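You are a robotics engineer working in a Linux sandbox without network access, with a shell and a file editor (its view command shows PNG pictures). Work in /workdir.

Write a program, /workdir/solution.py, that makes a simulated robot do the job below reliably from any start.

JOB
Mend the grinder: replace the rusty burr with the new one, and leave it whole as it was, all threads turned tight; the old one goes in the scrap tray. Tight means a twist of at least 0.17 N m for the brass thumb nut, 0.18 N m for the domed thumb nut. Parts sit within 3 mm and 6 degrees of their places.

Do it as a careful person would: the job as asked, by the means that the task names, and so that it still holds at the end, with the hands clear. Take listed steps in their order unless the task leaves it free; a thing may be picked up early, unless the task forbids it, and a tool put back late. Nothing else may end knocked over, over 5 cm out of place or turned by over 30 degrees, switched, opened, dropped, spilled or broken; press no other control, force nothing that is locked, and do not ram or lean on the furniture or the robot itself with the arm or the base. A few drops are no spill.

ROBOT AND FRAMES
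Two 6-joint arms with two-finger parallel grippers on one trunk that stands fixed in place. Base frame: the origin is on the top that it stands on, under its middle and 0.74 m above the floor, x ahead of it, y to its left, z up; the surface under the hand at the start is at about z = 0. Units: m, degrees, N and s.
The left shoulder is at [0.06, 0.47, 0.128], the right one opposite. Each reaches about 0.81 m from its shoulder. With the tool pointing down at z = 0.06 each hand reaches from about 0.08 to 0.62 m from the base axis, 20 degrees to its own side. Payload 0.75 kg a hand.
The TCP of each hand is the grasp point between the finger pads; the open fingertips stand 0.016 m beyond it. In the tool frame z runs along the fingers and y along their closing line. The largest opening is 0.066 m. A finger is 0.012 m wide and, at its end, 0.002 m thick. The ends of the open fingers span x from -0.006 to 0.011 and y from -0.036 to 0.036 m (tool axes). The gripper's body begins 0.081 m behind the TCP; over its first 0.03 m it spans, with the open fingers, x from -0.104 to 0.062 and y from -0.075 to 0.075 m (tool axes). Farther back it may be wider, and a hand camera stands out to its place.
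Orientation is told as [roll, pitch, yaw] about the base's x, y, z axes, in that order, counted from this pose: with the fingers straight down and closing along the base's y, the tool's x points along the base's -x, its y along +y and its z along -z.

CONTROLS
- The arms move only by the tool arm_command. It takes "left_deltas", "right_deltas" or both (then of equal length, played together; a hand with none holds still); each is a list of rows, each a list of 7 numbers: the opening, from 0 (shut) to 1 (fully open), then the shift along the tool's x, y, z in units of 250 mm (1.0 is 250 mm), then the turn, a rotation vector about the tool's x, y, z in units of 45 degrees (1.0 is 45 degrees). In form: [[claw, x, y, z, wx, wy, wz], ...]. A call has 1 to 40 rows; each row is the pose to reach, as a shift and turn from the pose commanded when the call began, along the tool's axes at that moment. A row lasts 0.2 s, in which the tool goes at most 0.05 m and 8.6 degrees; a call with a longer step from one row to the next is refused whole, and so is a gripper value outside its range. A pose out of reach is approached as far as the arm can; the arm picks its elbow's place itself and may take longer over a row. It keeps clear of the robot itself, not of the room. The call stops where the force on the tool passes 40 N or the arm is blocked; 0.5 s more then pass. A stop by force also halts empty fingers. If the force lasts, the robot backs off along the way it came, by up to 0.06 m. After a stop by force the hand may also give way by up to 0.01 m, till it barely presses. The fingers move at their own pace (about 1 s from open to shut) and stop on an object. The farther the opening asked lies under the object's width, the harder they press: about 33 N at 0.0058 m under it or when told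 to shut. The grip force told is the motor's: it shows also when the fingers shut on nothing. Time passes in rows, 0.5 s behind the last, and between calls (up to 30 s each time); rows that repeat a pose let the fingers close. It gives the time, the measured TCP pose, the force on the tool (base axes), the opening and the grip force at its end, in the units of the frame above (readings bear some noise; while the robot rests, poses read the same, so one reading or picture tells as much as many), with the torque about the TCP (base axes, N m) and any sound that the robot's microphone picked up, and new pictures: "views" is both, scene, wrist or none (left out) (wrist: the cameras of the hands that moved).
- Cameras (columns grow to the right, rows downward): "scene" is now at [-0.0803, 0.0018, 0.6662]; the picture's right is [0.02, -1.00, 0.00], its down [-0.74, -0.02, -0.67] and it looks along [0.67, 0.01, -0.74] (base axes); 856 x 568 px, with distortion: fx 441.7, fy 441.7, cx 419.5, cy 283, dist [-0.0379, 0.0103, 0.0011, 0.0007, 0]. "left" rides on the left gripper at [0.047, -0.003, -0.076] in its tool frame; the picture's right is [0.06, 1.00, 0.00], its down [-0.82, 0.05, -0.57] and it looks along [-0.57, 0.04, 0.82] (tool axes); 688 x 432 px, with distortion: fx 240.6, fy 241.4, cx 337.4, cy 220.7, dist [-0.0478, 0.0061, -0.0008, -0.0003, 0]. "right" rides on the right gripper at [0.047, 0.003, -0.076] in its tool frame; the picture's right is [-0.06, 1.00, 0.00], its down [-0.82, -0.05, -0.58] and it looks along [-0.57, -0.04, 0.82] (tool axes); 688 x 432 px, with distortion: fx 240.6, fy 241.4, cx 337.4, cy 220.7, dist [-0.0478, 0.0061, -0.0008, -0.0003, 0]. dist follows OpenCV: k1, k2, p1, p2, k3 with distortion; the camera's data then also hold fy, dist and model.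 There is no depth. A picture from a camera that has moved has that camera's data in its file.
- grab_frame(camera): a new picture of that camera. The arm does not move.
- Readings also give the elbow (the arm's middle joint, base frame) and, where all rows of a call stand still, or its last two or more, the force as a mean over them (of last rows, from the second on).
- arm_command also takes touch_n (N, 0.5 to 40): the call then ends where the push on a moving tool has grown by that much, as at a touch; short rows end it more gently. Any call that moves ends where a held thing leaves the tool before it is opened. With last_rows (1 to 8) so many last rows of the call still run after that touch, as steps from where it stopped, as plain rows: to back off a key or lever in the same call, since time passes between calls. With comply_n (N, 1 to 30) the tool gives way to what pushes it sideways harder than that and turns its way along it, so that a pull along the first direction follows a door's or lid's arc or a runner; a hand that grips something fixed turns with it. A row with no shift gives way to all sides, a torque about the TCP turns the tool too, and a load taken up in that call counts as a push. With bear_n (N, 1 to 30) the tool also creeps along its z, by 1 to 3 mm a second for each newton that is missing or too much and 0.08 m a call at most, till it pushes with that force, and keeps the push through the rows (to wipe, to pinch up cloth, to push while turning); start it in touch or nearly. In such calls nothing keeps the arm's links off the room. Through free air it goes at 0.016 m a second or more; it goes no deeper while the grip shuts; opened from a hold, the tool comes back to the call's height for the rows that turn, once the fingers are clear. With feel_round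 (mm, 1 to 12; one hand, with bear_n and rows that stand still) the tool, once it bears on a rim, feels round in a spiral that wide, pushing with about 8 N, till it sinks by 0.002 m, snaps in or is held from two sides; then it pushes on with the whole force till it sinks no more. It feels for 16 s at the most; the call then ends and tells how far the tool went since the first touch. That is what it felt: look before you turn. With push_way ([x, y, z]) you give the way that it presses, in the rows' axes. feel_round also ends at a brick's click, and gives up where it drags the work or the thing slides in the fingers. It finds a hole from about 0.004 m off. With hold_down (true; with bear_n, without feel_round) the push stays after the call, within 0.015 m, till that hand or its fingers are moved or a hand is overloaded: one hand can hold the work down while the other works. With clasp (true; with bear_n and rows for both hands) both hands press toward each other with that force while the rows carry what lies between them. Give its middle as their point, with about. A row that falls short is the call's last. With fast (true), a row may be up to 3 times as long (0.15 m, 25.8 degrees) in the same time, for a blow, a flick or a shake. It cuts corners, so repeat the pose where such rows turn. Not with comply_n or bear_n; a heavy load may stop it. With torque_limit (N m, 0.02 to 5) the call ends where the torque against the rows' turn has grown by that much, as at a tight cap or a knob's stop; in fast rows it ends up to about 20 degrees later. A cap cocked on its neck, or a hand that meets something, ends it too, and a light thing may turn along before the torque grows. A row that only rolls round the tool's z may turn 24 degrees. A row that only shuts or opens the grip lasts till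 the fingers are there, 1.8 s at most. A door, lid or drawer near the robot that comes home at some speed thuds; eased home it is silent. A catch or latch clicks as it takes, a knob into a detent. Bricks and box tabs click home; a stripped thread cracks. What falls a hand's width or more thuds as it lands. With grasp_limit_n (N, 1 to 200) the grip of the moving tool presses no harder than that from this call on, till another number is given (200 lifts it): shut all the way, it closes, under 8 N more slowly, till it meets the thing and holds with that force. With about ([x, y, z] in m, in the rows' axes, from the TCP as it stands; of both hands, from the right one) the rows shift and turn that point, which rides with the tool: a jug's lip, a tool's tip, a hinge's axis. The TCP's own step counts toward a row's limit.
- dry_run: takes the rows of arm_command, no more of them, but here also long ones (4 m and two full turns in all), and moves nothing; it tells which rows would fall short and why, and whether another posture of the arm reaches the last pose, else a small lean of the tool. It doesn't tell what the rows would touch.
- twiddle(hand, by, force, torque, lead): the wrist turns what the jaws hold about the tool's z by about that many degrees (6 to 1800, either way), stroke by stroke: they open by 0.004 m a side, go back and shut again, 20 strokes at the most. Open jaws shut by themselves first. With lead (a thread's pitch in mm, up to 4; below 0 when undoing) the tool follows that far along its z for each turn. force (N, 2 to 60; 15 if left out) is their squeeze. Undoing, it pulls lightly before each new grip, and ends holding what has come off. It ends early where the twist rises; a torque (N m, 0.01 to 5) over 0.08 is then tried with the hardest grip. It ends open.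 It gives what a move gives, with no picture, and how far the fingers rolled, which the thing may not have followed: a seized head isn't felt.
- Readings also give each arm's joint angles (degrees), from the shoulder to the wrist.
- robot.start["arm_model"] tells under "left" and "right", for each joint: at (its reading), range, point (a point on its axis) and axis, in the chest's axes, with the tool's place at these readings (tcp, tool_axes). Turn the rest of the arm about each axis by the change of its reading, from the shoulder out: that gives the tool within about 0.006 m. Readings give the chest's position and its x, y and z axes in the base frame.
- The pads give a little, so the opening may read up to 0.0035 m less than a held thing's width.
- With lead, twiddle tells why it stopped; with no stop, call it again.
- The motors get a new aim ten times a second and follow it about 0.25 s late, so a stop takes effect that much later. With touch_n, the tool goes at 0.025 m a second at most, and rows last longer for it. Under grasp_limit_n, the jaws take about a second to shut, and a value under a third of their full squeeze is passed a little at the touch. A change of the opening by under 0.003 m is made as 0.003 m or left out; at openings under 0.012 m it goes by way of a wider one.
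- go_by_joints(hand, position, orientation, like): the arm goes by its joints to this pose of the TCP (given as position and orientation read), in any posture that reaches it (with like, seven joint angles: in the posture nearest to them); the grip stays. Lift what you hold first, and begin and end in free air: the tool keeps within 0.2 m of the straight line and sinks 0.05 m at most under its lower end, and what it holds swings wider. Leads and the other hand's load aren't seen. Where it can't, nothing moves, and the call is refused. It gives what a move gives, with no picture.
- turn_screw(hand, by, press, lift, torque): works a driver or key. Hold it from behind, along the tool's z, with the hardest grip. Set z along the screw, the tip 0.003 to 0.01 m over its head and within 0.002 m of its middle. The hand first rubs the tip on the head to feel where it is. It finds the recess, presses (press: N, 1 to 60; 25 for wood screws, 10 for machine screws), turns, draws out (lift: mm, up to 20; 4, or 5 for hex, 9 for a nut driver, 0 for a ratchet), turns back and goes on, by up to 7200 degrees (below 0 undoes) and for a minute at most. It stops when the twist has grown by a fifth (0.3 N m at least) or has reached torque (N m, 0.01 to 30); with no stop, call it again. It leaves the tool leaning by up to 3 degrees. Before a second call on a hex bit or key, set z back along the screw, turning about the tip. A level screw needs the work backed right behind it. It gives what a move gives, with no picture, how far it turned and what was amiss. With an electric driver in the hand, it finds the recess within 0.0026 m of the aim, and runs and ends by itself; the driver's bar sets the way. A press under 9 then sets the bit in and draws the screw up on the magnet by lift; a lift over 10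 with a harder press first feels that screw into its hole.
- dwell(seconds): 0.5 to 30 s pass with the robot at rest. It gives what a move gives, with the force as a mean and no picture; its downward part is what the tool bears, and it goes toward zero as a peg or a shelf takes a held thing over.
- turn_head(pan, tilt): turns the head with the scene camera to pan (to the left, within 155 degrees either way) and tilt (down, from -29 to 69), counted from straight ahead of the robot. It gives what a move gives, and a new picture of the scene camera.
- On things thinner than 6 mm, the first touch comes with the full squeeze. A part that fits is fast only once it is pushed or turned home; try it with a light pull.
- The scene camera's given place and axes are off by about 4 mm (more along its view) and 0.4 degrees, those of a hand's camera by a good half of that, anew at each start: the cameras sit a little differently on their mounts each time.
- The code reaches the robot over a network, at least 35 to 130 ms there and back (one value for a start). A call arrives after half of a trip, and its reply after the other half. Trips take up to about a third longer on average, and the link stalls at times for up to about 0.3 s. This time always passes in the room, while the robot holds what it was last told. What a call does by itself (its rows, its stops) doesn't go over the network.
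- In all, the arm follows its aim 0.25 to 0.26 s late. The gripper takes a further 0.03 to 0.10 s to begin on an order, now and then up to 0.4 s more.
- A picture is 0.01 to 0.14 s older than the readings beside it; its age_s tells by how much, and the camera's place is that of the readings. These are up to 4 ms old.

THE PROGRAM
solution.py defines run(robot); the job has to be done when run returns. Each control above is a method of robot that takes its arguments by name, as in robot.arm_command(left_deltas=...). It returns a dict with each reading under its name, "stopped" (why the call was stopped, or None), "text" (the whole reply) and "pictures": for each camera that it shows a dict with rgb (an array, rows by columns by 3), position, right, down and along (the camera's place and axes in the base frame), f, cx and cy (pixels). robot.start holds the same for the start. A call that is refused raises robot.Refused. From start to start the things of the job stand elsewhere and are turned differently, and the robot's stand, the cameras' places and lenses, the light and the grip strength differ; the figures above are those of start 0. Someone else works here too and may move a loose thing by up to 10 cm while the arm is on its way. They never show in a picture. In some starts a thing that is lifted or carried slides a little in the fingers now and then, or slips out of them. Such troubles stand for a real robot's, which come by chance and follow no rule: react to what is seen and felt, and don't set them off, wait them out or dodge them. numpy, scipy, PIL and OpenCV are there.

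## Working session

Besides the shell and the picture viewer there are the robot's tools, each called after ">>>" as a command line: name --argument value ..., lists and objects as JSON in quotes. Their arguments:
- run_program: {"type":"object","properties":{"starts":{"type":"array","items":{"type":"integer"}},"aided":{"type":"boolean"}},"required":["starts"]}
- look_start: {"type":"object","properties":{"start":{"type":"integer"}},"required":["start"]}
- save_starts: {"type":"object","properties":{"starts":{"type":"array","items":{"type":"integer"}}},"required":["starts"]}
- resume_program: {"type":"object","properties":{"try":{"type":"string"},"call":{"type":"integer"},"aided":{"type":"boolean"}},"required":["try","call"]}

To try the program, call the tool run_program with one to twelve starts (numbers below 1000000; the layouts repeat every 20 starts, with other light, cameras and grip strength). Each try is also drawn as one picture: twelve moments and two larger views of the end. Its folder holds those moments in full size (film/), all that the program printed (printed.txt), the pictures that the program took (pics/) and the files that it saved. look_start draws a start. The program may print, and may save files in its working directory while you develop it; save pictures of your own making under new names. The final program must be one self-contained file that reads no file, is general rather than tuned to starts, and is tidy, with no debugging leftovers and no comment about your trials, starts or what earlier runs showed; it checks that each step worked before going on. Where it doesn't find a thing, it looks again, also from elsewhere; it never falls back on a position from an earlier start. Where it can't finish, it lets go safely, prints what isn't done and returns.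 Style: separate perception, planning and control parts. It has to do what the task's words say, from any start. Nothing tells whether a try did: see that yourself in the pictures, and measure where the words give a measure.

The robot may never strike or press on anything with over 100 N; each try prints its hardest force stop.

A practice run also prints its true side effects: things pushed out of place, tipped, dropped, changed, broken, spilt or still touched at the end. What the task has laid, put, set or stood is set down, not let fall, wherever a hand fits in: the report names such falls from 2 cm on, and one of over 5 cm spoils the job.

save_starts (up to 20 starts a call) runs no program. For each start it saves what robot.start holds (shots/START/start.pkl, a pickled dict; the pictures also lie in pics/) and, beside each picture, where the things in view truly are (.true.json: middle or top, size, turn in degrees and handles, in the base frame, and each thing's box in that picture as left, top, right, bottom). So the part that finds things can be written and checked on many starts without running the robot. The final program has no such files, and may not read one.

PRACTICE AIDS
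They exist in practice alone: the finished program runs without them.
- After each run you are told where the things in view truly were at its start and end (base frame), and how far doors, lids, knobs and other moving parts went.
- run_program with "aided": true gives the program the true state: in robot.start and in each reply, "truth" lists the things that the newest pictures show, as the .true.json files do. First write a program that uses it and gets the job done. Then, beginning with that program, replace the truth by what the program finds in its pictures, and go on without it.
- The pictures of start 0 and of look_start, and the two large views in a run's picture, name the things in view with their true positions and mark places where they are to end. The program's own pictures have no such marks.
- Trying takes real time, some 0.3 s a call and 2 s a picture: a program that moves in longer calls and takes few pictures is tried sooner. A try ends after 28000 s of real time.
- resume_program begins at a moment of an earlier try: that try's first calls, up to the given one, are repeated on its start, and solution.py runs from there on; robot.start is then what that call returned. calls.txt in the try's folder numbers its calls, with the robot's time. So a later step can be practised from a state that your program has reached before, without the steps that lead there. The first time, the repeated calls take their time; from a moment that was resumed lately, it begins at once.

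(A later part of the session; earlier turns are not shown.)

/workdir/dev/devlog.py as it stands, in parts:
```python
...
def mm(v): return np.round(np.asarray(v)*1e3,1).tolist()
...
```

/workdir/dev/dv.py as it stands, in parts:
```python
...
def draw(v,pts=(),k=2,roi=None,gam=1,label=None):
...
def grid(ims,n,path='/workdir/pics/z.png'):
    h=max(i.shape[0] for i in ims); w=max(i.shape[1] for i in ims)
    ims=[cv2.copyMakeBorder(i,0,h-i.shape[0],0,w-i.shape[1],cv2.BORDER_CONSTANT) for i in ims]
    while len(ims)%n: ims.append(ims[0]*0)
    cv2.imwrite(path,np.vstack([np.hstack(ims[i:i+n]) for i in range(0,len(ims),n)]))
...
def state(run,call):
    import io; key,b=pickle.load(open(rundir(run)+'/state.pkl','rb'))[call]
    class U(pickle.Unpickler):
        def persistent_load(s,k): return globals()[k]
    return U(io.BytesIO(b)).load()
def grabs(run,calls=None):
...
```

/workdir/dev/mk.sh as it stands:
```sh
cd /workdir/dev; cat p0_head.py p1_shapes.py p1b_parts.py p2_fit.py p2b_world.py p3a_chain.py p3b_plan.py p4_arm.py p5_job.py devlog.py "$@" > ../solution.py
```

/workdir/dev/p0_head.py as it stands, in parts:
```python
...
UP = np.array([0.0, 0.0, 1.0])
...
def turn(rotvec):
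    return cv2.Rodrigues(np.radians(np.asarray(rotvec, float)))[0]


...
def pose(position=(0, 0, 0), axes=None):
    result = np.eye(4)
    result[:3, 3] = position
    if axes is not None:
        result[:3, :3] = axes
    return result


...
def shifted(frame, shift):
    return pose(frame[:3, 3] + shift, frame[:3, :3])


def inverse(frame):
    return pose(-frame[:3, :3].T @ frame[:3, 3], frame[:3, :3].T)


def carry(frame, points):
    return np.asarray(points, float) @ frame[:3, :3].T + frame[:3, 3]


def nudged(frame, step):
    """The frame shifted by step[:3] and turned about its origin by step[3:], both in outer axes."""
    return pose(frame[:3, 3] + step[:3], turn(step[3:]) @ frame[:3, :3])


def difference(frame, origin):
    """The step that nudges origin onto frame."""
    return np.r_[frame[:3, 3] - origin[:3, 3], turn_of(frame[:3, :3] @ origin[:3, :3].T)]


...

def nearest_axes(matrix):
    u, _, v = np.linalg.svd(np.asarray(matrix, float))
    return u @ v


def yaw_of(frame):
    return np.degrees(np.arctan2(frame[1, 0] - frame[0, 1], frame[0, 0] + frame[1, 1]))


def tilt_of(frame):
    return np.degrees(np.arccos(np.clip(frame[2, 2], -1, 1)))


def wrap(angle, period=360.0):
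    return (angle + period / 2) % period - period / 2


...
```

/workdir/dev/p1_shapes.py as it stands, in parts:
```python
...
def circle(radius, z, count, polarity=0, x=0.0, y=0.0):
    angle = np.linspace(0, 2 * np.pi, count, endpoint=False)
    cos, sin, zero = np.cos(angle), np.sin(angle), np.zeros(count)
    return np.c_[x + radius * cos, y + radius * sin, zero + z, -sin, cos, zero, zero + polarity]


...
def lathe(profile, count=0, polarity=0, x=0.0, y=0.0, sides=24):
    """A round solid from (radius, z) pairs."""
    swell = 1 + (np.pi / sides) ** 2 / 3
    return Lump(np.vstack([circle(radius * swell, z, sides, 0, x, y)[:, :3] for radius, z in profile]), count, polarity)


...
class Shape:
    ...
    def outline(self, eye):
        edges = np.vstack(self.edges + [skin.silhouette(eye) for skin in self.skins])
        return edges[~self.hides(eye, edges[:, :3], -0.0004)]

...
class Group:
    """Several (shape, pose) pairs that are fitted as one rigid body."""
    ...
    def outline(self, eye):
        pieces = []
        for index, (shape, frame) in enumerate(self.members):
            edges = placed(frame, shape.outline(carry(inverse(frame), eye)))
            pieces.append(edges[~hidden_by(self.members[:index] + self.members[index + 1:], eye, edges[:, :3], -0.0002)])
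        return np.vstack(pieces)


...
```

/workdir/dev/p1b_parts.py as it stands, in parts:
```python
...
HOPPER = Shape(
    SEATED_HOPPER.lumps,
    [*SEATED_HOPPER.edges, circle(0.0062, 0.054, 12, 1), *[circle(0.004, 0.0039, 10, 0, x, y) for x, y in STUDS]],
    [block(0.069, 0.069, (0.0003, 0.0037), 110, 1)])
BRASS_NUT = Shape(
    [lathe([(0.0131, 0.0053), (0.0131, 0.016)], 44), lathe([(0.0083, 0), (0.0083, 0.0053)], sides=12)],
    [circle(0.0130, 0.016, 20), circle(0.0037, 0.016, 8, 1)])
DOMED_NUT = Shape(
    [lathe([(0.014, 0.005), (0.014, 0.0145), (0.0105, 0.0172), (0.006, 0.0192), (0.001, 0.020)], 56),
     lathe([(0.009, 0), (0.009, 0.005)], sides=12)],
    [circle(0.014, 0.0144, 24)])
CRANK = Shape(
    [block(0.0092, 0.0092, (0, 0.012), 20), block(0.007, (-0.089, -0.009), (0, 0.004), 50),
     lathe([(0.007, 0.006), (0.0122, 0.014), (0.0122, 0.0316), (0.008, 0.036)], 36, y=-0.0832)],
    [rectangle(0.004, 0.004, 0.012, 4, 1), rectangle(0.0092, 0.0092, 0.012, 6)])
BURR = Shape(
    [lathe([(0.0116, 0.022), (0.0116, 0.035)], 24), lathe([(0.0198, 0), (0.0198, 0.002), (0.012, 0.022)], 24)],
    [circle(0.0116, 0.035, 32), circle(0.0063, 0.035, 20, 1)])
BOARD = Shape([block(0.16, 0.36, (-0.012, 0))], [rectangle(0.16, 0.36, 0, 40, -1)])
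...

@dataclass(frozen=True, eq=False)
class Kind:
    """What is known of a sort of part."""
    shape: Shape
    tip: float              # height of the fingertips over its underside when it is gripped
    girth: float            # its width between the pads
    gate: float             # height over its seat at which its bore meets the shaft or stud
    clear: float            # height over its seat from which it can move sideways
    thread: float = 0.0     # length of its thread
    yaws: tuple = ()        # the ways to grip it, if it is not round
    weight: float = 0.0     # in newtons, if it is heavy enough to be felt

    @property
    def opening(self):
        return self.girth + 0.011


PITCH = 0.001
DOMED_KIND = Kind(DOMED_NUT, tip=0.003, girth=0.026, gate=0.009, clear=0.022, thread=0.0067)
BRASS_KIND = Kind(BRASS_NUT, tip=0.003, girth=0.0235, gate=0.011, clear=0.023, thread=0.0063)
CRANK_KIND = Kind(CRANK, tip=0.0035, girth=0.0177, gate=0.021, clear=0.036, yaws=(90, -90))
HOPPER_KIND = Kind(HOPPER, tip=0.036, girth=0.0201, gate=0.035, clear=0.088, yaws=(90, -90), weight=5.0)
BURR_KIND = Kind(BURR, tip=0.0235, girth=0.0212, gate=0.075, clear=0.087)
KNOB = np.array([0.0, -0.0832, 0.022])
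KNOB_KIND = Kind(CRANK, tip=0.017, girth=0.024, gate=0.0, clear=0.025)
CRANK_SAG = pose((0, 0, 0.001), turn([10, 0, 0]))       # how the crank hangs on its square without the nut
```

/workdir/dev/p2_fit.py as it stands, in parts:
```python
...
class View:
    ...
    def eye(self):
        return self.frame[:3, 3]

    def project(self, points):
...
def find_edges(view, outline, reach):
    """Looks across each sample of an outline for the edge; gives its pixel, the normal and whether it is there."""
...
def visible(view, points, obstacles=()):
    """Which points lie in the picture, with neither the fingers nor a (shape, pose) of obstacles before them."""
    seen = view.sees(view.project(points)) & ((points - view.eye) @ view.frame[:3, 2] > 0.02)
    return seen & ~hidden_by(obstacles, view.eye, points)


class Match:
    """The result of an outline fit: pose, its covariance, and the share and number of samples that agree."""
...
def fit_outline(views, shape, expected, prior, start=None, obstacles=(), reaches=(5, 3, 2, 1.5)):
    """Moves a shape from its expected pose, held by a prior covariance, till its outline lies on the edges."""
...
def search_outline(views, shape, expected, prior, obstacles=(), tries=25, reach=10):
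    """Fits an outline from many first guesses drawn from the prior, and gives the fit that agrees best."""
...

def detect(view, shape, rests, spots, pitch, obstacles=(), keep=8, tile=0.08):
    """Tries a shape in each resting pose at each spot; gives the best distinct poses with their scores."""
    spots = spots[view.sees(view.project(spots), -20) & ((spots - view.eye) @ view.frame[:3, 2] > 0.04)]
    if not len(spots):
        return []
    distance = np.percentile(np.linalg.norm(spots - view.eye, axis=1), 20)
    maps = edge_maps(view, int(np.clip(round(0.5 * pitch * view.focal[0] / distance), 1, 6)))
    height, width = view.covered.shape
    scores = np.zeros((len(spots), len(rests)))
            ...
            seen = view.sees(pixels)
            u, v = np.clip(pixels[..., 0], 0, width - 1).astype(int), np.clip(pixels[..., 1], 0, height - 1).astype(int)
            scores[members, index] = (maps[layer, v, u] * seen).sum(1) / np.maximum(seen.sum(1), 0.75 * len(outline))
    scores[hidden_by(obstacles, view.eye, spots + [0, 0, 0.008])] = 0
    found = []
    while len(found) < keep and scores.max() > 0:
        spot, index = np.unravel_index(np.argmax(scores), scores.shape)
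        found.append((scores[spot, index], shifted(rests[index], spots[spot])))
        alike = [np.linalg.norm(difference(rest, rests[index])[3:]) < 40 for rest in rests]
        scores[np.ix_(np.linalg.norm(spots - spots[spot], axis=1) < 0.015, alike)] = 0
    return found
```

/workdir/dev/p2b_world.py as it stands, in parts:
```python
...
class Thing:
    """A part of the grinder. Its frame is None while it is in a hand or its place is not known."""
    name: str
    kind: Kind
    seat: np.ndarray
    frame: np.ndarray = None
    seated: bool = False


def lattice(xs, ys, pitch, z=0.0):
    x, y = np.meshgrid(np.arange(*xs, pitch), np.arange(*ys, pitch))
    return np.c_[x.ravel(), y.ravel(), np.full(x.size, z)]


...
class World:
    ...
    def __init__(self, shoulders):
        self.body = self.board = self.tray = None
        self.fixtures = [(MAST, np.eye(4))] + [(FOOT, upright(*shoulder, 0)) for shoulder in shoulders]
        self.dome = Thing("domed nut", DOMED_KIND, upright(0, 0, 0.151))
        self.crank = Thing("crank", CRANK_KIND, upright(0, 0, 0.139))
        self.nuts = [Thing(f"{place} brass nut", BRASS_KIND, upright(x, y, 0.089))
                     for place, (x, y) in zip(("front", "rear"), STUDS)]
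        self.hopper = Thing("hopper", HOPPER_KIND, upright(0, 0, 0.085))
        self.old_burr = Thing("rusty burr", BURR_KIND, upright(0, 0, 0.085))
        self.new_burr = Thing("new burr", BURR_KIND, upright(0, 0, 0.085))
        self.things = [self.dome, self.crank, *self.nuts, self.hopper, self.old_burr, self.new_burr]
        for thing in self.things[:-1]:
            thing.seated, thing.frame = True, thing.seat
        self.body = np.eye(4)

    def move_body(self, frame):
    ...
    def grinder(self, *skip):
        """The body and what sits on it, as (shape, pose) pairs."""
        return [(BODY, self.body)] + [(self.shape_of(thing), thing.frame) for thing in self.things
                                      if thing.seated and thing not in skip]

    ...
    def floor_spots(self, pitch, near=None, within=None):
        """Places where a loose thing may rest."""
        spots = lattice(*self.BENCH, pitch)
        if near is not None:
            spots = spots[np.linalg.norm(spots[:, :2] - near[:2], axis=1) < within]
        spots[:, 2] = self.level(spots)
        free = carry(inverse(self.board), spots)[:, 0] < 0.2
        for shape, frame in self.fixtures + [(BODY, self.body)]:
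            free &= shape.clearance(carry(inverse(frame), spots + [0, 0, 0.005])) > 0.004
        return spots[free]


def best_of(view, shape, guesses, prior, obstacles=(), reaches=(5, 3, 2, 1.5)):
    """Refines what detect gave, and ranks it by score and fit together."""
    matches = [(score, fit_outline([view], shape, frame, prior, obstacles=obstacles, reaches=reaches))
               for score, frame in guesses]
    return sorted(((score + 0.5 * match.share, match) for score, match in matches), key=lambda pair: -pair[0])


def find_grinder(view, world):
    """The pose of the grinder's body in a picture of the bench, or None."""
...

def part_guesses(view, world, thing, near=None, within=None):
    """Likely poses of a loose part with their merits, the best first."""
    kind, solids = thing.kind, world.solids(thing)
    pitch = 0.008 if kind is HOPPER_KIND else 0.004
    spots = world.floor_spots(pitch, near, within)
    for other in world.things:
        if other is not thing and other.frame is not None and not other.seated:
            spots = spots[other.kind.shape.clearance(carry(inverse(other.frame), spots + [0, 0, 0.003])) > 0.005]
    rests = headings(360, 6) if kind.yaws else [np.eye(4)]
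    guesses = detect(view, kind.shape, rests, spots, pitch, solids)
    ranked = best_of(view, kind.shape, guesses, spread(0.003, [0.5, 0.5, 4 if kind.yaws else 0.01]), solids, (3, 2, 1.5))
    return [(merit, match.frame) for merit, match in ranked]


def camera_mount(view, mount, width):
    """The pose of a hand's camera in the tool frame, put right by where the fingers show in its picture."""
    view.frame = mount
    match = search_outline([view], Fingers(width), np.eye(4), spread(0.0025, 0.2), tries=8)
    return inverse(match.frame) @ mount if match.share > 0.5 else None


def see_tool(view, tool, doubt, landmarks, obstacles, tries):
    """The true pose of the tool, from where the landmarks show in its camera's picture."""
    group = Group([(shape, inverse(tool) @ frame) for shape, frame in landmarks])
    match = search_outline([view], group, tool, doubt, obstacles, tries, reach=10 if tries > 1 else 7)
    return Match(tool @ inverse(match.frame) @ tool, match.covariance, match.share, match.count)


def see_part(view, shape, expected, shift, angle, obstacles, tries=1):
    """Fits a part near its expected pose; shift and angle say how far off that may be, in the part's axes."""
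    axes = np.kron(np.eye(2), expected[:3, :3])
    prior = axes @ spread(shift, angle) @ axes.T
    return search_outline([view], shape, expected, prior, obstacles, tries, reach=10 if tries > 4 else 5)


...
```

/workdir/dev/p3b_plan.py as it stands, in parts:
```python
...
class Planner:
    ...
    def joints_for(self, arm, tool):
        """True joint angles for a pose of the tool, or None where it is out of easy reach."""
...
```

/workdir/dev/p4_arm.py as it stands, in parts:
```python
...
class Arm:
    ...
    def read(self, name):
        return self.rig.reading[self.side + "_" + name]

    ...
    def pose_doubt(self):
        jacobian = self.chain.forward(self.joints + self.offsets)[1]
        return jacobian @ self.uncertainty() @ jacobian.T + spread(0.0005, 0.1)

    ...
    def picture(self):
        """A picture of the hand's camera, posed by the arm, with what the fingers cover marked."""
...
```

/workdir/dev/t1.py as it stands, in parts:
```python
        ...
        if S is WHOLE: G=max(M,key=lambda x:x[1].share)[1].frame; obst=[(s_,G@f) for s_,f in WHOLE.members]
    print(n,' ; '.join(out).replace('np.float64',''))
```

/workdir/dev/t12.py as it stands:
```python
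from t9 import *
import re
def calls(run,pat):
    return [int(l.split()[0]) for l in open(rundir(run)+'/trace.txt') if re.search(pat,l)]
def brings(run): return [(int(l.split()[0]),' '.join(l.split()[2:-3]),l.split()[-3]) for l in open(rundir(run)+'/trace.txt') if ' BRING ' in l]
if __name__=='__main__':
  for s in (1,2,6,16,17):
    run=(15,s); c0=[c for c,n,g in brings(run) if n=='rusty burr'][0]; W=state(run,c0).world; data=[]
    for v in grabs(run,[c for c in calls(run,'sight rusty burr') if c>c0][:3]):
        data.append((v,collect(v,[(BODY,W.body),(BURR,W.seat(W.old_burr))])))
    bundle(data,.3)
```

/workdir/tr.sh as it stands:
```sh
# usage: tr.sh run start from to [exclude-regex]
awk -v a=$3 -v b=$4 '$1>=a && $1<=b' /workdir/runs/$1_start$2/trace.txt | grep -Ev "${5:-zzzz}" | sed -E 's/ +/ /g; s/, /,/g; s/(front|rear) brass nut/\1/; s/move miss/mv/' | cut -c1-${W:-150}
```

```bash
cd /workdir; W=140 sh tr.sh 016 3 352 372 | head -30; grep -n -B4 -A3 "left the tool" runs/015_start2/trace.txt | sed -E 's/ +/ /g; s/, /,/g' | cut -c1-150; for s in 8 10; do grep BRING runs/016_start$s/trace.txt | awk '{printf "%s:%s ", $1, $NF}'; echo; done
```

```text
352 sight hopper True 0.66/114#0 [359.1,299.6,15.2] [0.0,0.0,-0.0] TRUE d=[7,3,3] tilt 0 yaw -90.0
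353 mv [-0.4,0.3,1.0] p [358.7,299.9,92.2] F [0.8,-0.3,2.8] Tz -0.02 w 31.9/0
354 sight hopper True 0.64/101#0 [359.4,299.6,14.6] [-0.0,0.0,-0.0] TRUE d=[7,3,3] tilt 0 yaw -90.0
355 mv [-0.0,0.4,0.0] p [359.3,300.0,68.6] F [1.4,-0.2,2.1] Tz 0.02 w 31.9/0
356 sight hopper True 0.54/75#0 [359.6,299.5,13.8] [0.0,0.0,-0.0] TRUE d=[8,2,2] tilt 0 yaw -90.0
360 mv [-3.0,1.8,-7.2] p [356.6,301.8,79.9] F [0.9,-0.3,-10.0] Tz 0.01 w 20.1/33
361 mv [-0.1,0.5,-0.0] p [359.4,300.4,87.0] F [0.7,0.1,-10.0] Tz -0.02 w 20.1/33
362 load 0.53/67#0 H [-0.6,0.2,51.1] rel [57.2,192.2,-61.1] [-0.2,0.2,0.0] TRUE d=[8,3,3] tilt 0 yaw -90.0
363 >> stopped in row 4 (left hand): the held thing left the tool; the commanded pose is now the measured one
363 FIND hopper [363.5,279.6,96.6] t 625.4
364 travel left miss [-0.7,0.4,-2.3] q [1.0,-31.0,109.0,2.0,100.0,1.0] p [259.5,470.4,287.7] F [0.0,-0.6,-3.0] Tz 0.02 w 0.0/26
365 guesses hopper [('1.00',[362.0,293.0,13.0],0),('0.99',[362.0,293.0,13.0],0),('0.84',[362.0,293.0,13.0],0),('0.84',[362.0,293.0,13.0],0)]
366 travel left miss [0.4,2.7,1.6] q [31.0,-0.0,116.0,1.0,62.0,3.0] p [357.6,302.4,101.3] F [-3.1,3.0,-0.4] Tz 0.01 w 0.0/26
367 sight hopper True 0.85/91#0 [360.6,297.0,15.2] [0.0,-1.0,-179.0] TRUE d=[7,2,3] tilt 0 yaw -89.0
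367 TAKE hopper left lean 0 t 641.8
369 travel left miss [-0.4,-0.9,0.9] q [31.0,-0.0,114.0,1.0,64.0,122.0] p [360.2,296.1,113.1] F [0.4,1.1,-3.0] Tz 0.02 w 31.0/0
370 sight hopper True 0.72/131#0 [361.0,297.2,15.2] [0.0,-0.0,-180.0] TRUE d=[7,2,3] tilt 0 yaw -89.0
371 mv [1.7,-0.5,2.3] p [362.7,296.8,93.5] F [0.8,-1.4,2.1] Tz 0.0 w 31.0/0
372 sight hopper True 0.76/125#0 [361.5,297.7,14.6] [1.0,-0.0,-180.0] TRUE d=[7,3,3] tilt 0 yaw -89.0
198-232 roll 3 -75.0 p [350.7,4.1,126.3] F [-1.3,1.2,-0.2] Tz -0.02 w 23.2/33 yaw -9
199-235 pull True p [350.4,4.5,130.5] F [-5.1,7.4,-3.2] Tz 0.02 w 23.2/34
200-236 move miss [-0.3,0.8,-0.4] p [350.1,5.2,141.5] F [-4.3,7.8,-2.8] Tz 0.06 w 23.2/33
201-237 load 0.71/30 0.71/30 0.38/16 0.07/3 H [-0.2,0.1,18.0] rel [-0.9,1.6,22.5] [0.3,0.1,75.6] TRUE d=[-2,1,0] tilt 1 yaw 39.0
202:238 >> heard: thud | stopped in row 5 (left hand): the held thing left the tool; the commanded pose is now the measured one
203-239 travel left miss [-1.7,1.0,-1.0] q [-1.0,-31.0,108.0,2.0,99.0,-0.0] p [258.2,470.9,289.0] F [3.8,0.6,1.0] Tz 0.04 w 0.0/26
204-240 guesses rear brass nut [('0.48',[491.0,-276.0,11.0],0),('0.47',[436.0,156.0,12.0],0),('0.44',[323.0,-399.0,-1.0],0),('0.43',[550.0,-36.0,2.0],
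205-241 travel left miss [0.2,1.6,-2.9] q [48.0,27.0,65.0,1.0,86.0,-11.0] p [391.4,105.0,160.1] F [-4.4,5.2,-1.7] Tz 0.0 w 0.0/26
--
280-321 load 0.58/39 0.49/33 0.30/21 0.16/13 H [9.9,-0.6,38.6] rel [30.8,-158.7,-57.4] [-0.1,-0.3,0.3] TRUE d=[-5,-5,5] tilt 0 yaw -137.0
281-323 travel right miss [-1.0,2.5,-0.1] q [69.0,34.0,43.0,-7.0,82.0,10.0] p [290.5,59.9,223.6] F [-0.5,-0.2,-0.5] Tz -0.01 w 21.1/33
282-324 fix [1.2,-0.7,0.3] [0.1,0.1,-0.3] 0.88 144
283-324 load 0.62/40 0.21/15 0.18/13 0.13/10 H [10.0,-0.3,38.6] rel [0.1,2.1,87.2] [0.3,0.1,-0.1] TRUE d=[-4,-5,5] tilt 1 yaw -138.0
284:325 >> stopped in row 1 (right hand): the held thing left the tool; the commanded pose is now the measured one
285-329 travel right miss [-1.2,-2.8,-0.5] q [-0.0,-29.0,106.0,-3.0,102.0,1.0] p [258.7,-472.9,289.5] F [2.6,0.0,3.1] Tz 0.03 w 0.0/26
286-330 guesses new burr [('0.86',[335.0,176.0,11.0],0),('0.67',[433.0,152.0,13.0],0),('0.66',[296.0,256.0,12.0],0),('0.62',[555.0,198.0,-0.0],0)] TRU
287-331 travel left miss [-1.0,1.2,-5.6] q [48.0,12.0,101.0,2.0,64.0,138.0] p [332.9,173.3,90.1] F [-2.6,3.4,0.1] Tz 0.03 w 31.1/0
10:31.6 72:151.0 101:186.2 163:325.7 223:466.9 255:501.6 293:547.4 341:590.8 390:634.1 486:808.4 570:968.8 614:1008.0 
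12:37.9 73:149.9 106:187.6 180:337.6 261:500.5 293:538.9 325:580.5 380:629.1 432:675.6 546:867.4 651:1051.0 699:1091.6 
```

```bash
cd /workdir/dev; mkdir -p old16; cp p*.py devlog.py old16/; python3 - <<'E'
import re
def sub(f,a,b,n=1):
    s=open(f).read(); assert s.count(a)>=1,(f,a); s=s.replace(a,b) if n==0 else s.replace(a,b,n); open(f,'w').write(s)
f='p1b_parts.py'
sub(f,'''    [lathe([(0.0131, 0.0053), (0.0131, 0.016)], 44), lathe([(0.0083, 0), (0.0083, 0.0053)], sides=12)],
    [circle(0.0130, 0.016, 20), circle(0.0037, 0.016, 8, 1)])''','''    [lathe([(0.0131, 0.0053), (0.0131, 0.016)], 44), lathe([(0.0083, 0), (0.0083, 0.0053)], sides=12)],
    [circle(0.0130, 0.016, 20), circle(0.0037, 0.016, 8, 1), circle(0.0083, 0, 20), circle(0.0037, 0, 8, -1)])''')
sub(f,'''    [circle(0.014, 0.0144, 24)])''','''    [circle(0.014, 0.0144, 24), circle(0.009, 0, 20), circle(0.0037, 0, 8, -1)])''')
sub(f,'''[circle(0.0116, 0.035, 32), circle(0.0063, 0.035, 20, 1)])''','''[circle(0.0116, 0.035, 32), circle(0.0063, 0.035, 20, 1), circle(0.0063, 0, 16, -1)])''')
s=open(f).read(); s=s[:s.index('@dataclass(frozen=True, eq=False)')]+'''@dataclass(frozen=True, eq=False)
class Kind:
    """What is known of a sort of part."""
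    shape: Shape
    tip: float              # height of the fingertips over its underside when it is gripped
    girth: float            # its width between the pads
    gate: float = 0.0       # height over its seat at which its bore meets the shaft or stud
    clear: float = 0.025    # height over its seat from which it can move sideways
    thread: float = 0.0     # length of its thread
    yaws: tuple = ()        # the ways to grip it, if it is not round
    weight: float = 0.0     # in newtons, if it is heavy enough to be felt
    falls: tuple = ()       # turns about its y after which it can also lie
    handles: tuple = ()     # (point, girth) by which it is gripped then

    @property
    def opening(self):
        return self.girth + FINGER_ROOM

    @cached_property
    def rests(self):
        """The poses in which it can lie on a level top, with its middle over the origin."""
        rests = []
        for fall in (0, *self.falls):
            yaws = range(0, 360, 8) if self.yaws else range(0, 360, 20) if fall % 180 else [0]
            rests += [self.resting(turn([0, 0, yaw]) @ turn([0, fall, 0])) for yaw in yaws]
        return rests

    def resting(self, axes):
        return pose(-np.r_[(axes @ self.shape.middle)[:2], (self.shape.corners @ axes[2]).min()], axes)


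PITCH = 0.001
FINGER_ROOM = 0.011
KNOB = (0.0, -0.0832, 0.022)
DOMED_KIND = Kind(DOMED_NUT, tip=0.003, girth=0.026, gate=0.009, clear=0.022, thread=0.0065,
                  falls=(48, 90, 135, 180), handles=(((0, 0, 0.010), 0.026),))
BRASS_KIND = Kind(BRASS_NUT, tip=0.003, girth=0.0235, gate=0.011, clear=0.023, thread=0.0063,
                  falls=(48, 90, 180), handles=(((0, 0, 0.0105), 0.0235),))
CRANK_KIND = Kind(CRANK, tip=0.0035, girth=0.0177, gate=0.021, clear=0.036, yaws=(90, -90),
                  falls=(80, -80, 180), handles=((KNOB, 0.024),))
HOPPER_KIND = Kind(HOPPER, tip=0.036, girth=0.0201, gate=0.035, clear=0.088, yaws=(90, -90), weight=5.0)
BURR_KIND = Kind(BURR, tip=0.0235, girth=0.0212, gate=0.075, clear=0.087,
                 falls=(103, 180), handles=(((0, 0, 0.029), 0.0212), ((0, 0, 0.003), 0.037)))
KNOB_KIND = Kind(CRANK, tip=0.017, girth=0.024)
CRANK_SAG = pose((0, 0, 0.001), turn([10, 0, 0]))       # how the crank hangs on its square without the nut


'''
open(f,'w').write(s)

f='p2_fit.py'
sub(f,'keep=8, tile=0.08):','keep=8, tile=0.08, apart=40):')
sub(f,'[3:]) < 40 for rest in rests]','[3:]) < apart for rest in rests]')

f='p2b_world.py'
sub(f,'''    """A part of the grinder. Its frame is None while it is in a hand or its place is not known."""
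    name: str
    kind: Kind
    seat: np.ndarray
    frame: np.ndarray = None
    seated: bool = False
''','''    """A part of the grinder."""
    name: str
    kind: Kind
    seat: np.ndarray            # its pose in the body's frame when the grinder is whole
    frame: np.ndarray = None    # None while it is in a hand or lost
    last: np.ndarray = None     # its pose when it got lost
    seated: bool = False        # it is on its shaft or stud
    placed: bool = False        # it is as the job wants it in the end
    buried: bool = False        # it is taken to have fallen into the hopper

    @property
    def fallen(self):
        return tilt_of(self.frame) > 30

    def lose(self, last):
        self.last, self.frame, self.seated, self.placed = last, None, False, False
''')
sub(f,'''        self.body = self.board = self.tray = None
''','''        self.body, self.board, self.tray = np.eye(4), None, None
        self.shunned = []       # points at which something unknown was in the way
''')
sub(f,'''        self.things = [self.dome, self.crank, *self.nuts, self.hopper, self.old_burr, self.new_burr]
        for thing in self.things[:-1]:
            thing.seated, thing.frame = True, thing.seat
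        self.body = np.eye(4)
''','''        self.stack = [self.dome, self.crank, *self.nuts, self.hopper]
        self.things = [*self.stack, self.old_burr, self.new_burr]
        for thing in self.things[:-1]:
            thing.frame, thing.seated, thing.placed = thing.seat, True, thing in self.stack
''')
sub(f,'''        return spots[free]

''','''        return spots[free]

    def hiding_spots(self, thing, pitch, near, within):
        """Places where a lost part may rest: also on top of the grinder, but not where another part is."""
        top = carry(self.body, lattice((-0.072, 0.073), (-0.072, 0.073), pitch, 0.087))
        spots = np.vstack([self.floor_spots(pitch, near, within), top[distance_across(top, near) < within]])
        others = [carry(other.frame, other.kind.shape.cloud) for other in self.things
                  if other.frame is not None and other not in (thing, self.hopper)]
        return spots[cKDTree(np.vstack(others)).query(spots + 0.01 * UP)[0] > 0.008] if others else spots

''')
sub(f,'spots = spots[np.linalg.norm(spots[:, :2] - near[:2], axis=1) < within]','spots = spots[distance_across(spots, near) < within]')
s=open(f).read(); a=s.index('def part_guesses'); b=s.index('def camera_mount')
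s=s[:a]+'''def leeway(kind, frame, angle):
    """How far a resting part may be turned about its own axes from a pose that is good to about that angle."""
    tilt = 0.7 if tilt_of(frame) < 3 and frame[2, 3] < 0.06 else angle
    return [tilt, tilt, angle if kind.yaws else 0.01]


def part_guesses(view, world, thing, near, within, apart=360):
    """Likely poses of a loose part with their merits, the best first."""
    kind, solids = thing.kind, world.solids(thing)
    pitch = 0.007 if kind.yaws else 0.004
    rests = kind.rests
    if kind is HOPPER_KIND:
        rests = [rest for rest in rests if abs(wrap(yaw_of(rest) - yaw_of(thing.last))) < 90]
    guesses = detect(view, kind.shape, rests, world.hiding_spots(thing, pitch, near, within), pitch, solids, apart=apart)
    ranked = []
    for score, frame in guesses:
        match = see_part(view, kind.shape, frame, 0.003, leeway(kind, frame, 7), solids)
        ranked.append((score + 0.5 * match.share, match))
    return sorted(ranked, key=lambda pair: -pair[0])


def seat_guess(view, world, thing):
    """The best fit of a part anywhere along its shaft or stud."""
    kind, seat = thing.kind, world.seat(thing)
    matches = [see_part(view, kind.shape, shifted(seat, height * UP), [0.001, 0.001, 0.002], leeway(kind, seat, 5),
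                        world.solids(thing), 3) for height in np.arange(0, kind.gate + 0.004, 0.004)]
    return max(matches, key=lambda match: match.share * match.count)


'''+s[b:]
a=s.index('def see_tool'); b=s.index('def see_part')
s=s[:a]+'''def see_tool(view, tool, doubt, landmarks, hints, obstacles, tries):
    """The true pose of the tool, from where the landmarks show in its camera's picture.

    Hints are known less exactly: they only help to tell edges apart that look alike.
    """
    def group(members):
        return Group([(shape, inverse(tool) @ frame) for shape, frame in members])

    rough = search_outline([view], group(landmarks + hints), tool, doubt, obstacles, tries, reach=10 if tries > 1 else 7)
    match = fit_outline([view], group(landmarks), tool, doubt, rough.frame, obstacles + hints, (2, 1.5))
    return Match(tool @ inverse(match.frame) @ tool, match.covariance, match.share, match.count)


'''+s[b:]
open(f,'w').write(s)
sub('p0_head.py','''def nearest_axes(''','''def distance_across(points, point):
    """Distance as seen from above."""
    return np.linalg.norm(np.asarray(points)[..., :2] - point[:2], axis=-1)


def nearest_axes(''')
E
cat > t22.py <<'E'
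from t12 import *
for run,c in (((16,9),186),((16,9),187),((16,14),165),((16,5),552),((16,5),499),((16,5),502)):
    c0=[k for k,n,g in brings(run) if k<=c][-1]; w=state(run,c0); W=w.world; v=grabs(run,[c])[0]; tool=v.d['tool']; v.frame=tool@v.d['mount']
    t=W.nuts[1]; t.seated=True; t.frame=shifted(W.seat(t),{499:.0037,502:.0031}.get(c,0)*UP)
    arm=[a for a in w.arms if a.side==v.cam][0]; arm.joints=w.planner.joints_for(arm,tool)-arm.offsets
    if c>400 or c==187: arm.fixed_at=arm.joints
    unsure=[x for x in W.things if x.seated and x is not W.hopper]; hints=[(x.kind.shape,x.frame) for x in unsure]
    for tries in (1,8,24):
        v.frame=tool@v.d['mount']
        m=see_tool(v,tool,arm.pose_doubt(),W.grinder(*unsure),hints,[],tries); v.frame=m.frame@v.d['mount']
        p=see_part(v,BRASS_NUT,t.frame,[.0008,.0008,.002],[.7,.7,.01],W.solids(t),1); q=see_part(v,BRASS_NUT,t.frame,[.005,.005,.003],[.7,.7,.01],W.solids(t),14)
        print(run,c,tries,mm(difference(m.frame,tool)[:3]),difference(m.frame,tool)[3:].round(1),'%.2f %d | %.2f %s | %.2f %s'%(m.share,m.count,p.share,mm((p.frame-t.frame)[:3,3]),q.share,mm((q.frame-t.frame)[:3,3])))
E
python3 t22.py
```

```text
(16, 9) 186 1 [-2.8, -1.8, 0.9] [-1.1 -0.7  0.3] 0.76 136 | 0.21 [-0.0, -0.3, -0.1] | 0.80 [-0.2, 2.9, 0.1]
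(16, 9) 186 8 [-2.8, -1.8, 0.9] [-1.1 -0.7  0.3] 0.76 136 | 0.21 [-0.0, -0.3, -0.0] | 0.80 [-0.2, 2.9, 0.1]
(16, 9) 186 24 [-2.8, -1.8, 0.9] [-1.1 -0.7  0.3] 0.76 136 | 0.21 [-0.0, -0.3, -0.0] | 0.80 [-0.2, 2.9, 0.1]
(16, 9) 187 1 [0.3, 0.3, 0.8] [ 0.2 -0.1 -0. ] 0.70 129 | 0.18 [-0.1, -0.2, 0.4] | 0.79 [-0.4, 2.6, 0.1]
(16, 9) 187 8 [0.3, 0.3, 0.8] [ 0.2 -0.1 -0. ] 0.70 129 | 0.18 [-0.1, -0.2, 0.4] | 0.79 [-0.4, 2.6, 0.1]
(16, 9) 187 24 [0.3, 0.3, 0.8] [ 0.2 -0.1 -0. ] 0.70 129 | 0.18 [-0.1, -0.2, 0.4] | 0.79 [-0.4, 2.6, 0.1]
(16, 14) 165 1 [-0.7, 0.5, 1.2] [-0.2 -1.   0.1] 0.55 107 | 0.14 [0.0, 0.2, 0.3] | 0.91 [-0.2, 5.4, -0.1]
(16, 14) 165 8 [-0.2, -4.1, 0.1] [-0.5  0.7 -0.1] 0.49 91 | 0.84 [-0.4, 0.6, -0.7] | 0.84 [-0.5, 0.7, -0.9]
(16, 14) 165 24 [-0.2, -4.1, 0.1] [-0.5  0.7 -0.1] 0.49 91 | 0.84 [-0.4, 0.6, -0.7] | 0.84 [-0.5, 0.7, -0.9]
(16, 5) 552 1 [0.4, 0.1, -0.4] [-0.  -0.1 -0.1] 0.27 41 | 0.12 [-0.2, -0.3, 0.0] | 0.84 [-2.9, -4.5, -0.6]
(16, 5) 552 8 [1.4, 1.2, 0.5] [ 0.2 -0.3 -0.3] 0.50 75 | 0.12 [-0.4, -0.3, -0.3] | 0.83 [-1.8, -3.3, 0.3]
(16, 5) 552 24 [1.4, 1.2, 0.5] [ 0.2 -0.3 -0.3] 0.50 75 | 0.12 [-0.4, -0.3, -0.3] | 0.83 [-1.8, -3.3, 0.3]
(16, 5) 499 1 [0.6, 0.9, -0.2] [ 0.2 -0.   0.1] 0.47 86 | 0.86 [-0.8, -0.9, 0.2] | 0.85 [-0.9, -0.9, 0.1]
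(16, 5) 499 8 [0.6, 0.9, -0.2] [ 0.2 -0.   0.1] 0.47 86 | 0.85 [-0.8, -0.9, 0.2] | 0.85 [-0.9, -0.9, 0.1]
(16, 5) 499 24 [0.6, 0.9, -0.2] [ 0.2 -0.   0.1] 0.47 86 | 0.85 [-0.8, -0.9, 0.2] | 0.85 [-0.9, -0.9, 0.1]
(16, 5) 502 1 [0.8, 0.7, -0.1] [0.2 0.1 0.5] 0.74 135 | 0.83 [-0.1, -0.6, -0.2] | 0.83 [-0.1, -0.6, -0.2]
(16, 5) 502 8 [0.8, 0.7, -0.1] [0.2 0.1 0.5] 0.74 135 | 0.83 [-0.1, -0.6, -0.2] | 0.83 [-0.1, -0.6, -0.2]
(16, 5) 502 24 [0.8, 0.7, -0.1] [0.2 0.1 0.5] 0.74 135 | 0.83 [-0.1, -0.6, -0.2] | 0.83 [-0.1, -0.6, -0.2]
```

```bash
cd /workdir/dev; cat > t23.py <<'E'
from t12 import *
ims=[]
for run,c in (((16,9),186),((16,14),165)):
    c0=[k for k,n,g in brings(run) if k<=c][-1]; w=state(run,c0); W=w.world; v=grabs(run,[c])[0]
    g=Group(W.grinder()); o=g.outline(v.eye); o=o[visible(v,o[:,:3])]; px,nr,fd=find_edges(v,o,2); ok=fd&(np.abs(((px-v.project(o[:,:3]))*nr).sum(1))<.7)
    ims.append(draw(v,[o[ok],o[~ok]],k=3,roi=(60,70,420,370),gam=.7))
    print([a.offsets.round(1) for a in w.arms],[np.sqrt(np.diag(a.doubt)).round(2) for a in w.arms])
grid(ims[:1],1)
E
python3 t23.py; grep -m3 -A1 "travel right" ../runs/016_start9/trace.txt | cut -c1-140
```

```text
[array([-1.7, -0.5,  0.5,  3.3,  1.3, -0.6]), array([ 1.1,  0.3, -0.1, -0. , -2. ,  2.4])] [array([0.05, 0.06, 0.09, 0.1 , 0.11, 0.12]), array([0.1 , 0.56, 1.  , 0.16, 0.66, 0.13])]
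[array([ 0.4,  2.7, -3.7, -2.3,  2.6, -3.1]), array([ 0.2,  0.7, -1. , -0.8, -0.5,  1.6])] [array([0.05, 0.07, 0.09, 0.09, 0.11, 0.12]), array([0.1 , 0.38, 0.68, 0.16, 0.47, 0.13])]
4    travel right miss [-1.9, 2.6, -1.8] q [74.0, 33.0, 38.0, -11.0, 99.0, 41.0] p [238.8, 30.4, 251.9] F [-2.0, -7.3, -2.8] Tz 0.02 w 66.1/
6     fix [-7.4, 10.9, -0.8] [2.3, -0.3, -0.9] 0.63 129
7    travel right miss [-3.6, -1.5, -4.5] q [-3.0, -30.0, 107.0, 1.0, 105.0, -3.0] p [256.6, -471.5, 285.5] F [2.9, -0.2, 2.5] Tz 0.03 w 66.
8    travel left miss [-2.3, 1.1, -5.3] q [60.0, 19.0, 58.0, -0.0, 104.0, -0.0] p [282.2, 83.1, 258.4] F [-2.7, 6.1, -4.5] Tz -0.03 w 66.1/0
--
185    travel right miss [-0.7, -2.2, -7.9] q [57.0, 46.0, 35.0, 0.0, 101.0, -117.0] p [349.0, 0.2, 135.1] F [-4.5, -8.5, -2.6] Tz -0.08 w 3
186     fix [-2.8, -1.8, 0.9] [-1.1, -0.7, 0.3] 0.76 136
```

View /workdir/pics/z.png

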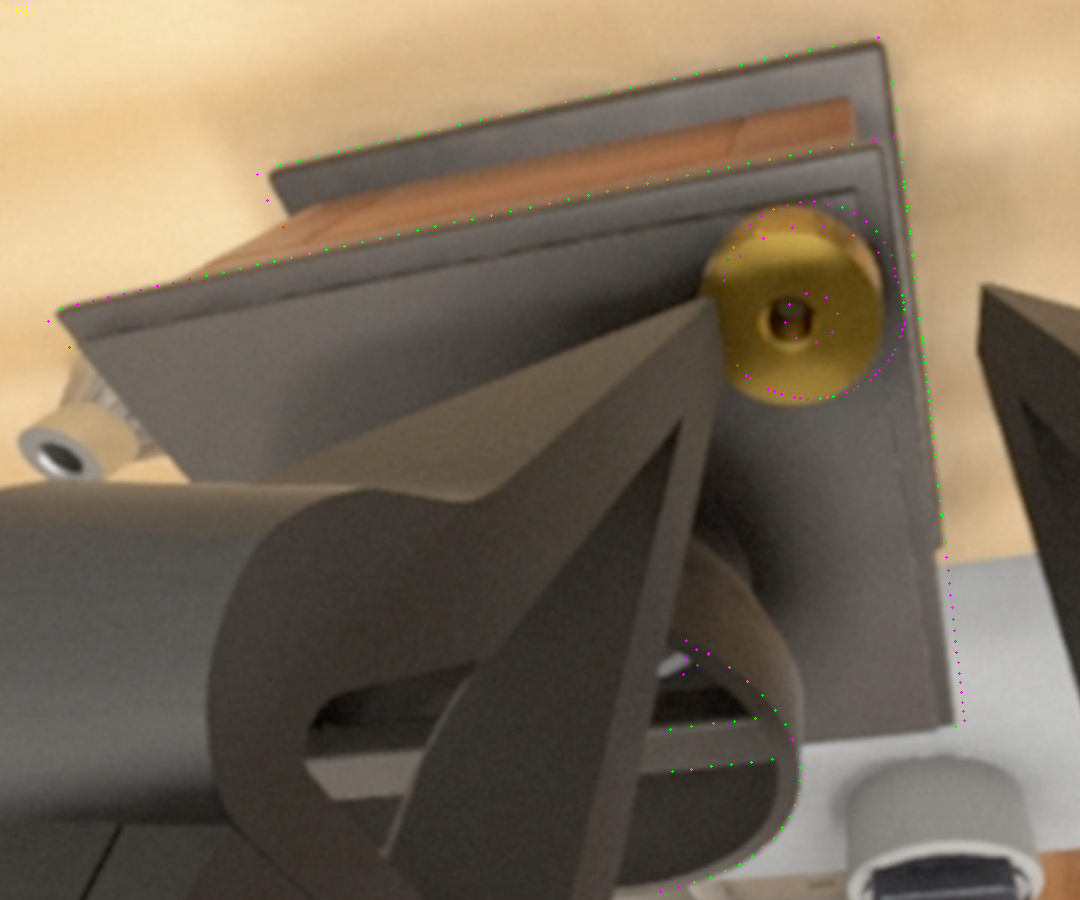

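```bash
cd /workdir/dev; cat > t24.py <<'E'
from t12 import *
import time
def build():
    data=[]
    for s in (3,4,5,8,9,10,12,14,15):
        run=(16,s); B=brings(run); cs=[]
        for c0,n,g in B:
            if 'brass' not in n: continue
            c1=min([k for k,_,_ in B if k>c0]+[9999]); fx=set(calls(run,' fix '))
            k=[c for c in calls(run,'sight '+n) if c0<c<c1 and c in fx]
            cs+=[(c,c0,n) for c in (k[:2]+k[-2:-1] if g=='aside' else k[:1]+k[-1:])]
        for v in grabs(run,[c for c,_,_ in cs]):
            c,c0,n=[x for x in cs if x[0]==v.i][0]; w=state(run,c0); W=w.world; t=[t for t in W.things if t.name==n][0]
            tool=v.frame@inverse(v.d['mount']); t.seated=True; t.frame=v.d['fits'][-1][1]
            q=see_part(v,BRASS_NUT,t.frame,[.005,.005,.002],[.7,.7,.01],W.solids(t),14)
            if q.share<.55: continue
            off=(q.frame-W.seat(t))[:3,3]*[1,1,0]; t.frame=shifted(q.frame,-off); tool=shifted(tool,-off)
            arm=[a for a in w.arms if a.side==v.cam][0]; arm.joints=w.planner.joints_for(arm,tool)-arm.offsets; arm.fixed_at=arm.joints+60
            unsure=[x for x in W.things if x.seated and x is not W.hopper]
            data.append(dict(id=(s,c),v=v,tool=tool,doubt=arm.pose_doubt(),marks=W.grinder(*unsure),hints=[(x.kind.shape,x.frame) for x in unsure if x is not t],nut=t.frame,mount=v.d['mount']))
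    return data
def test(data,fn,withnut=False,reps=2):
    rng=np.random.default_rng(1); errs=[]; bad=[]; t0=time.time()
    for d in data:
        for r in range(reps):
            g=nudged(d['tool'],.6*rng.multivariate_normal(np.zeros(6),d['doubt'])); v=d['v']; v.frame=g@d['mount']; nut=[(BRASS_NUT,d['nut'])]
            m=fn(v,g,d['doubt'],d['marks'],d['hints']+(nut if withnut else []),[] if withnut else nut)
            e=carry(m.frame@inverse(d['tool']),d['nut'][:3,3])-d['nut'][:3,3]; errs.append(np.hypot(*e[:2])*1e3)
            if errs[-1]>1.3: bad.append((d['id'],round(errs[-1],1),round(m.share,2)))
    errs=np.array(errs); print('n',len(errs),'med %.2f p90 %.2f >1.3: %d  %.2fs'%(np.median(errs),np.percentile(errs,90),(errs>1.3).sum(),(time.time()-t0)/len(errs)),str(bad).replace('np.float64','')[:420])
if __name__=='__main__':
    data=build(); print(len(data),np.sqrt(np.diag(data[0]['doubt'])))
    test(data,lambda *a:see_tool(*a,8))
E
python3 t24.py
```

```text
66 [0.0034 0.0032 0.004  0.7937 0.6265 0.7389]
n 132 med 0.30 p90 0.83 >1.3: 12  0.28s [((3, 159), (1.5), (0.67)), ((3, 159), (1.5), (0.64)), ((5, 552), (1.8), (0.63)), ((5, 552), (1.8), (0.61)), ((9, 186), (2.9), (0.77)), ((9, 186), (2.8), (0.74)), ((9, 187), (2.6), (0.72)), ((9, 187), (2.6), (0.71)), ((14, 165), (5.4), (0.61)), ((14, 165), (2.1), (0.55)), ((14, 166), (2.5), (0.7)), ((14, 166), (2.5), (0.54))]
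```

```bash
cd /workdir/dev; cat > t25.py <<'E'
from t24 import *
import dv
class Partial:
    def __init__(s,shape,rng): s.shape=shape; s.wave=rng.normal(size=6)*[10,10,60,2,2,2]; s.phase=rng.uniform(0,7)
    def outline(s,eye):
        o=s.shape.outline(eye); return o[np.sin(o[:,:6]@s.wave+s.phase)>TH[0]]
TH=[-.2]; FINE=[(2,2)]; SC=[1]
def search2(views,shape,expected,prior,obstacles=(),tries=25,reach=10):
    rng=np.random.default_rng(0); draws=rng.multivariate_normal(np.zeros(6),prior,tries); draws[0]=0
    stages=[s for s in (10,10,7,5,3) if s<=reach]; rough=[]
    for i,d in enumerate(draws):
        m=fit_outline(views,Partial(shape,rng) if i%4 else shape,expected,prior,nudged(expected,d*SC[0]),obstacles,stages)
        rough.append(fit_outline(views,shape,expected,prior,m.frame,obstacles,FINE[0]))
    best=max(rough,key=lambda m:m.count*m.share)
    return fit_outline(views,shape,expected,prior,best.frame,obstacles,(2,2,1.5))
if __name__=='__main__':
    data=build(); data=[d for d in data if d['id'] not in((5,552),)]
    dv.search_outline=search2
    for th,n,nut in ((-.2,8,False),(-.2,16,False),(-.5,16,False),(.1,16,False),(-.2,8,True),(-.2,16,True)):
        TH[0]=th; print(th,n,nut,end=' '); test(data,lambda *a:see_tool(*a,n),nut)
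E
python3 t25.py
```

```text
-0.2 8 False n 130 med 0.29 p90 0.67 >1.3: 9  0.31s [((3, 159), (1.5), (0.67)), ((3, 159), (1.5), (0.63)), ((9, 186), (2.8), (0.74)), ((9, 186), (2.9), (0.77)), ((9, 187), (2.6), (0.7)), ((9, 187), (2.5), (0.73)), ((14, 165), (1.8), (0.56)), ((14, 165), (3.2), (0.64)), ((14, 166), (1.6), (0.58))]
-0.2 16 False n 130 med 0.30 p90 0.64 >1.3: 10  0.59s [((3, 159), (1.5), (0.67)), ((3, 159), (1.5), (0.64)), ((9, 186), (2.8), (0.74)), ((9, 186), (2.9), (0.77)), ((9, 187), (2.6), (0.71)), ((9, 187), (2.5), (0.73)), ((14, 165), (1.7), (0.58)), ((14, 165), (3.2), (0.64)), ((14, 166), (1.8), (0.58)), ((14, 166), (5.4), (0.59))]
-0.5 16 False n 130 med 0.30 p90 0.66 >1.3: 10  0.60s [((3, 159), (1.5), (0.67)), ((3, 159), (1.5), (0.64)), ((9, 186), (2.8), (0.75)), ((9, 186), (2.9), (0.77)), ((9, 187), (2.6), (0.7)), ((9, 187), (2.5), (0.74)), ((14, 165), (1.7), (0.58)), ((14, 165), (3.2), (0.64)), ((14, 166), (5.4), (0.6)), ((14, 166), (1.6), (0.64))]
0.1 16 False n 130 med 0.29 p90 0.65 >1.3: 10  0.57s [((3, 159), (1.5), (0.67)), ((3, 159), (1.5), (0.63)), ((9, 186), (2.8), (0.75)), ((9, 186), (2.9), (0.77)), ((9, 187), (2.6), (0.71)), ((9, 187), (2.5), (0.73)), ((14, 165), (1.7), (0.58)), ((14, 165), (3.2), (0.64)), ((14, 166), (1.8), (0.58)), ((14, 166), (2.0), (0.55))]
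-0.2 8 True n 130 med 0.29 p90 0.57 >1.3: 5  0.36s [((3, 159), (1.5), (0.59)), ((9, 186), (2.8), (0.74)), ((9, 186), (2.9), (0.77)), ((9, 187), (2.6), (0.7)), ((9, 187), (2.5), (0.73))]
-0.2 16 True n 130 med 0.30 p90 0.58 >1.3: 3  0.68s [((9, 186), (2.8), (0.74)), ((9, 186), (2.9), (0.78)), ((9, 187), (2.6), (0.7))]
```

```bash
cd /workdir/dev; cat > t26.py <<'E'
from t25 import *
data=[d for d in build() if d['id'] in((9,186),(14,165))]; ims=[]
for d in data:
    v=d['v']; tool=d['tool']; v.frame=tool@d['mount']; mem=d['marks']+[(BRASS_NUT,d['nut'])]
    g=Group([(s,inverse(tool)@f) for s,f in mem]); rng=np.random.default_rng(0); res=[]
    nut=d['nut'][:3,3]
    for i in range(60):
        R=turn(rng.normal(size=3)*[1,1,.3]); st=pose(nut-R@nut,R)@tool
        res.append(fit_outline([v],g,tool,d['doubt']*4,st,[],(3,2,2,1.5)))
    m=max(res,key=lambda m:m.count*m.share); print(d['id'],m.share,m.count,difference(m.frame,tool),np.sort([r.count for r in res])[-8:])
    v.frame=tool@inverse(m.frame)@tool@d['mount']; o=Group(mem).outline(v.eye); o=o[visible(v,o[:,:3])]; px,nr,fd=find_edges(v,o,1.5); ok=fd&(np.abs(((px-v.project(o[:,:3]))*nr).sum(1))<.7)
    ims.append(draw(v,[o[ok],o[~ok]],k=3,roi=(200,70,410,350),gam=.7))
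grid(ims,2)
E
python3 t26.py
```

```text
(9, 186) 0.8535564853556485 204 [ 0.0001  0.0007  0.0004 -1.7057 -0.0787  0.1837] [202 202 202 203 203 203 203 204]
(14, 165) 0.9015748031496063 229 [ 0.0002  0.0009  0.0004 -1.8175 -0.0622  0.3221] [227 227 227 228 229 229 229 229]
```

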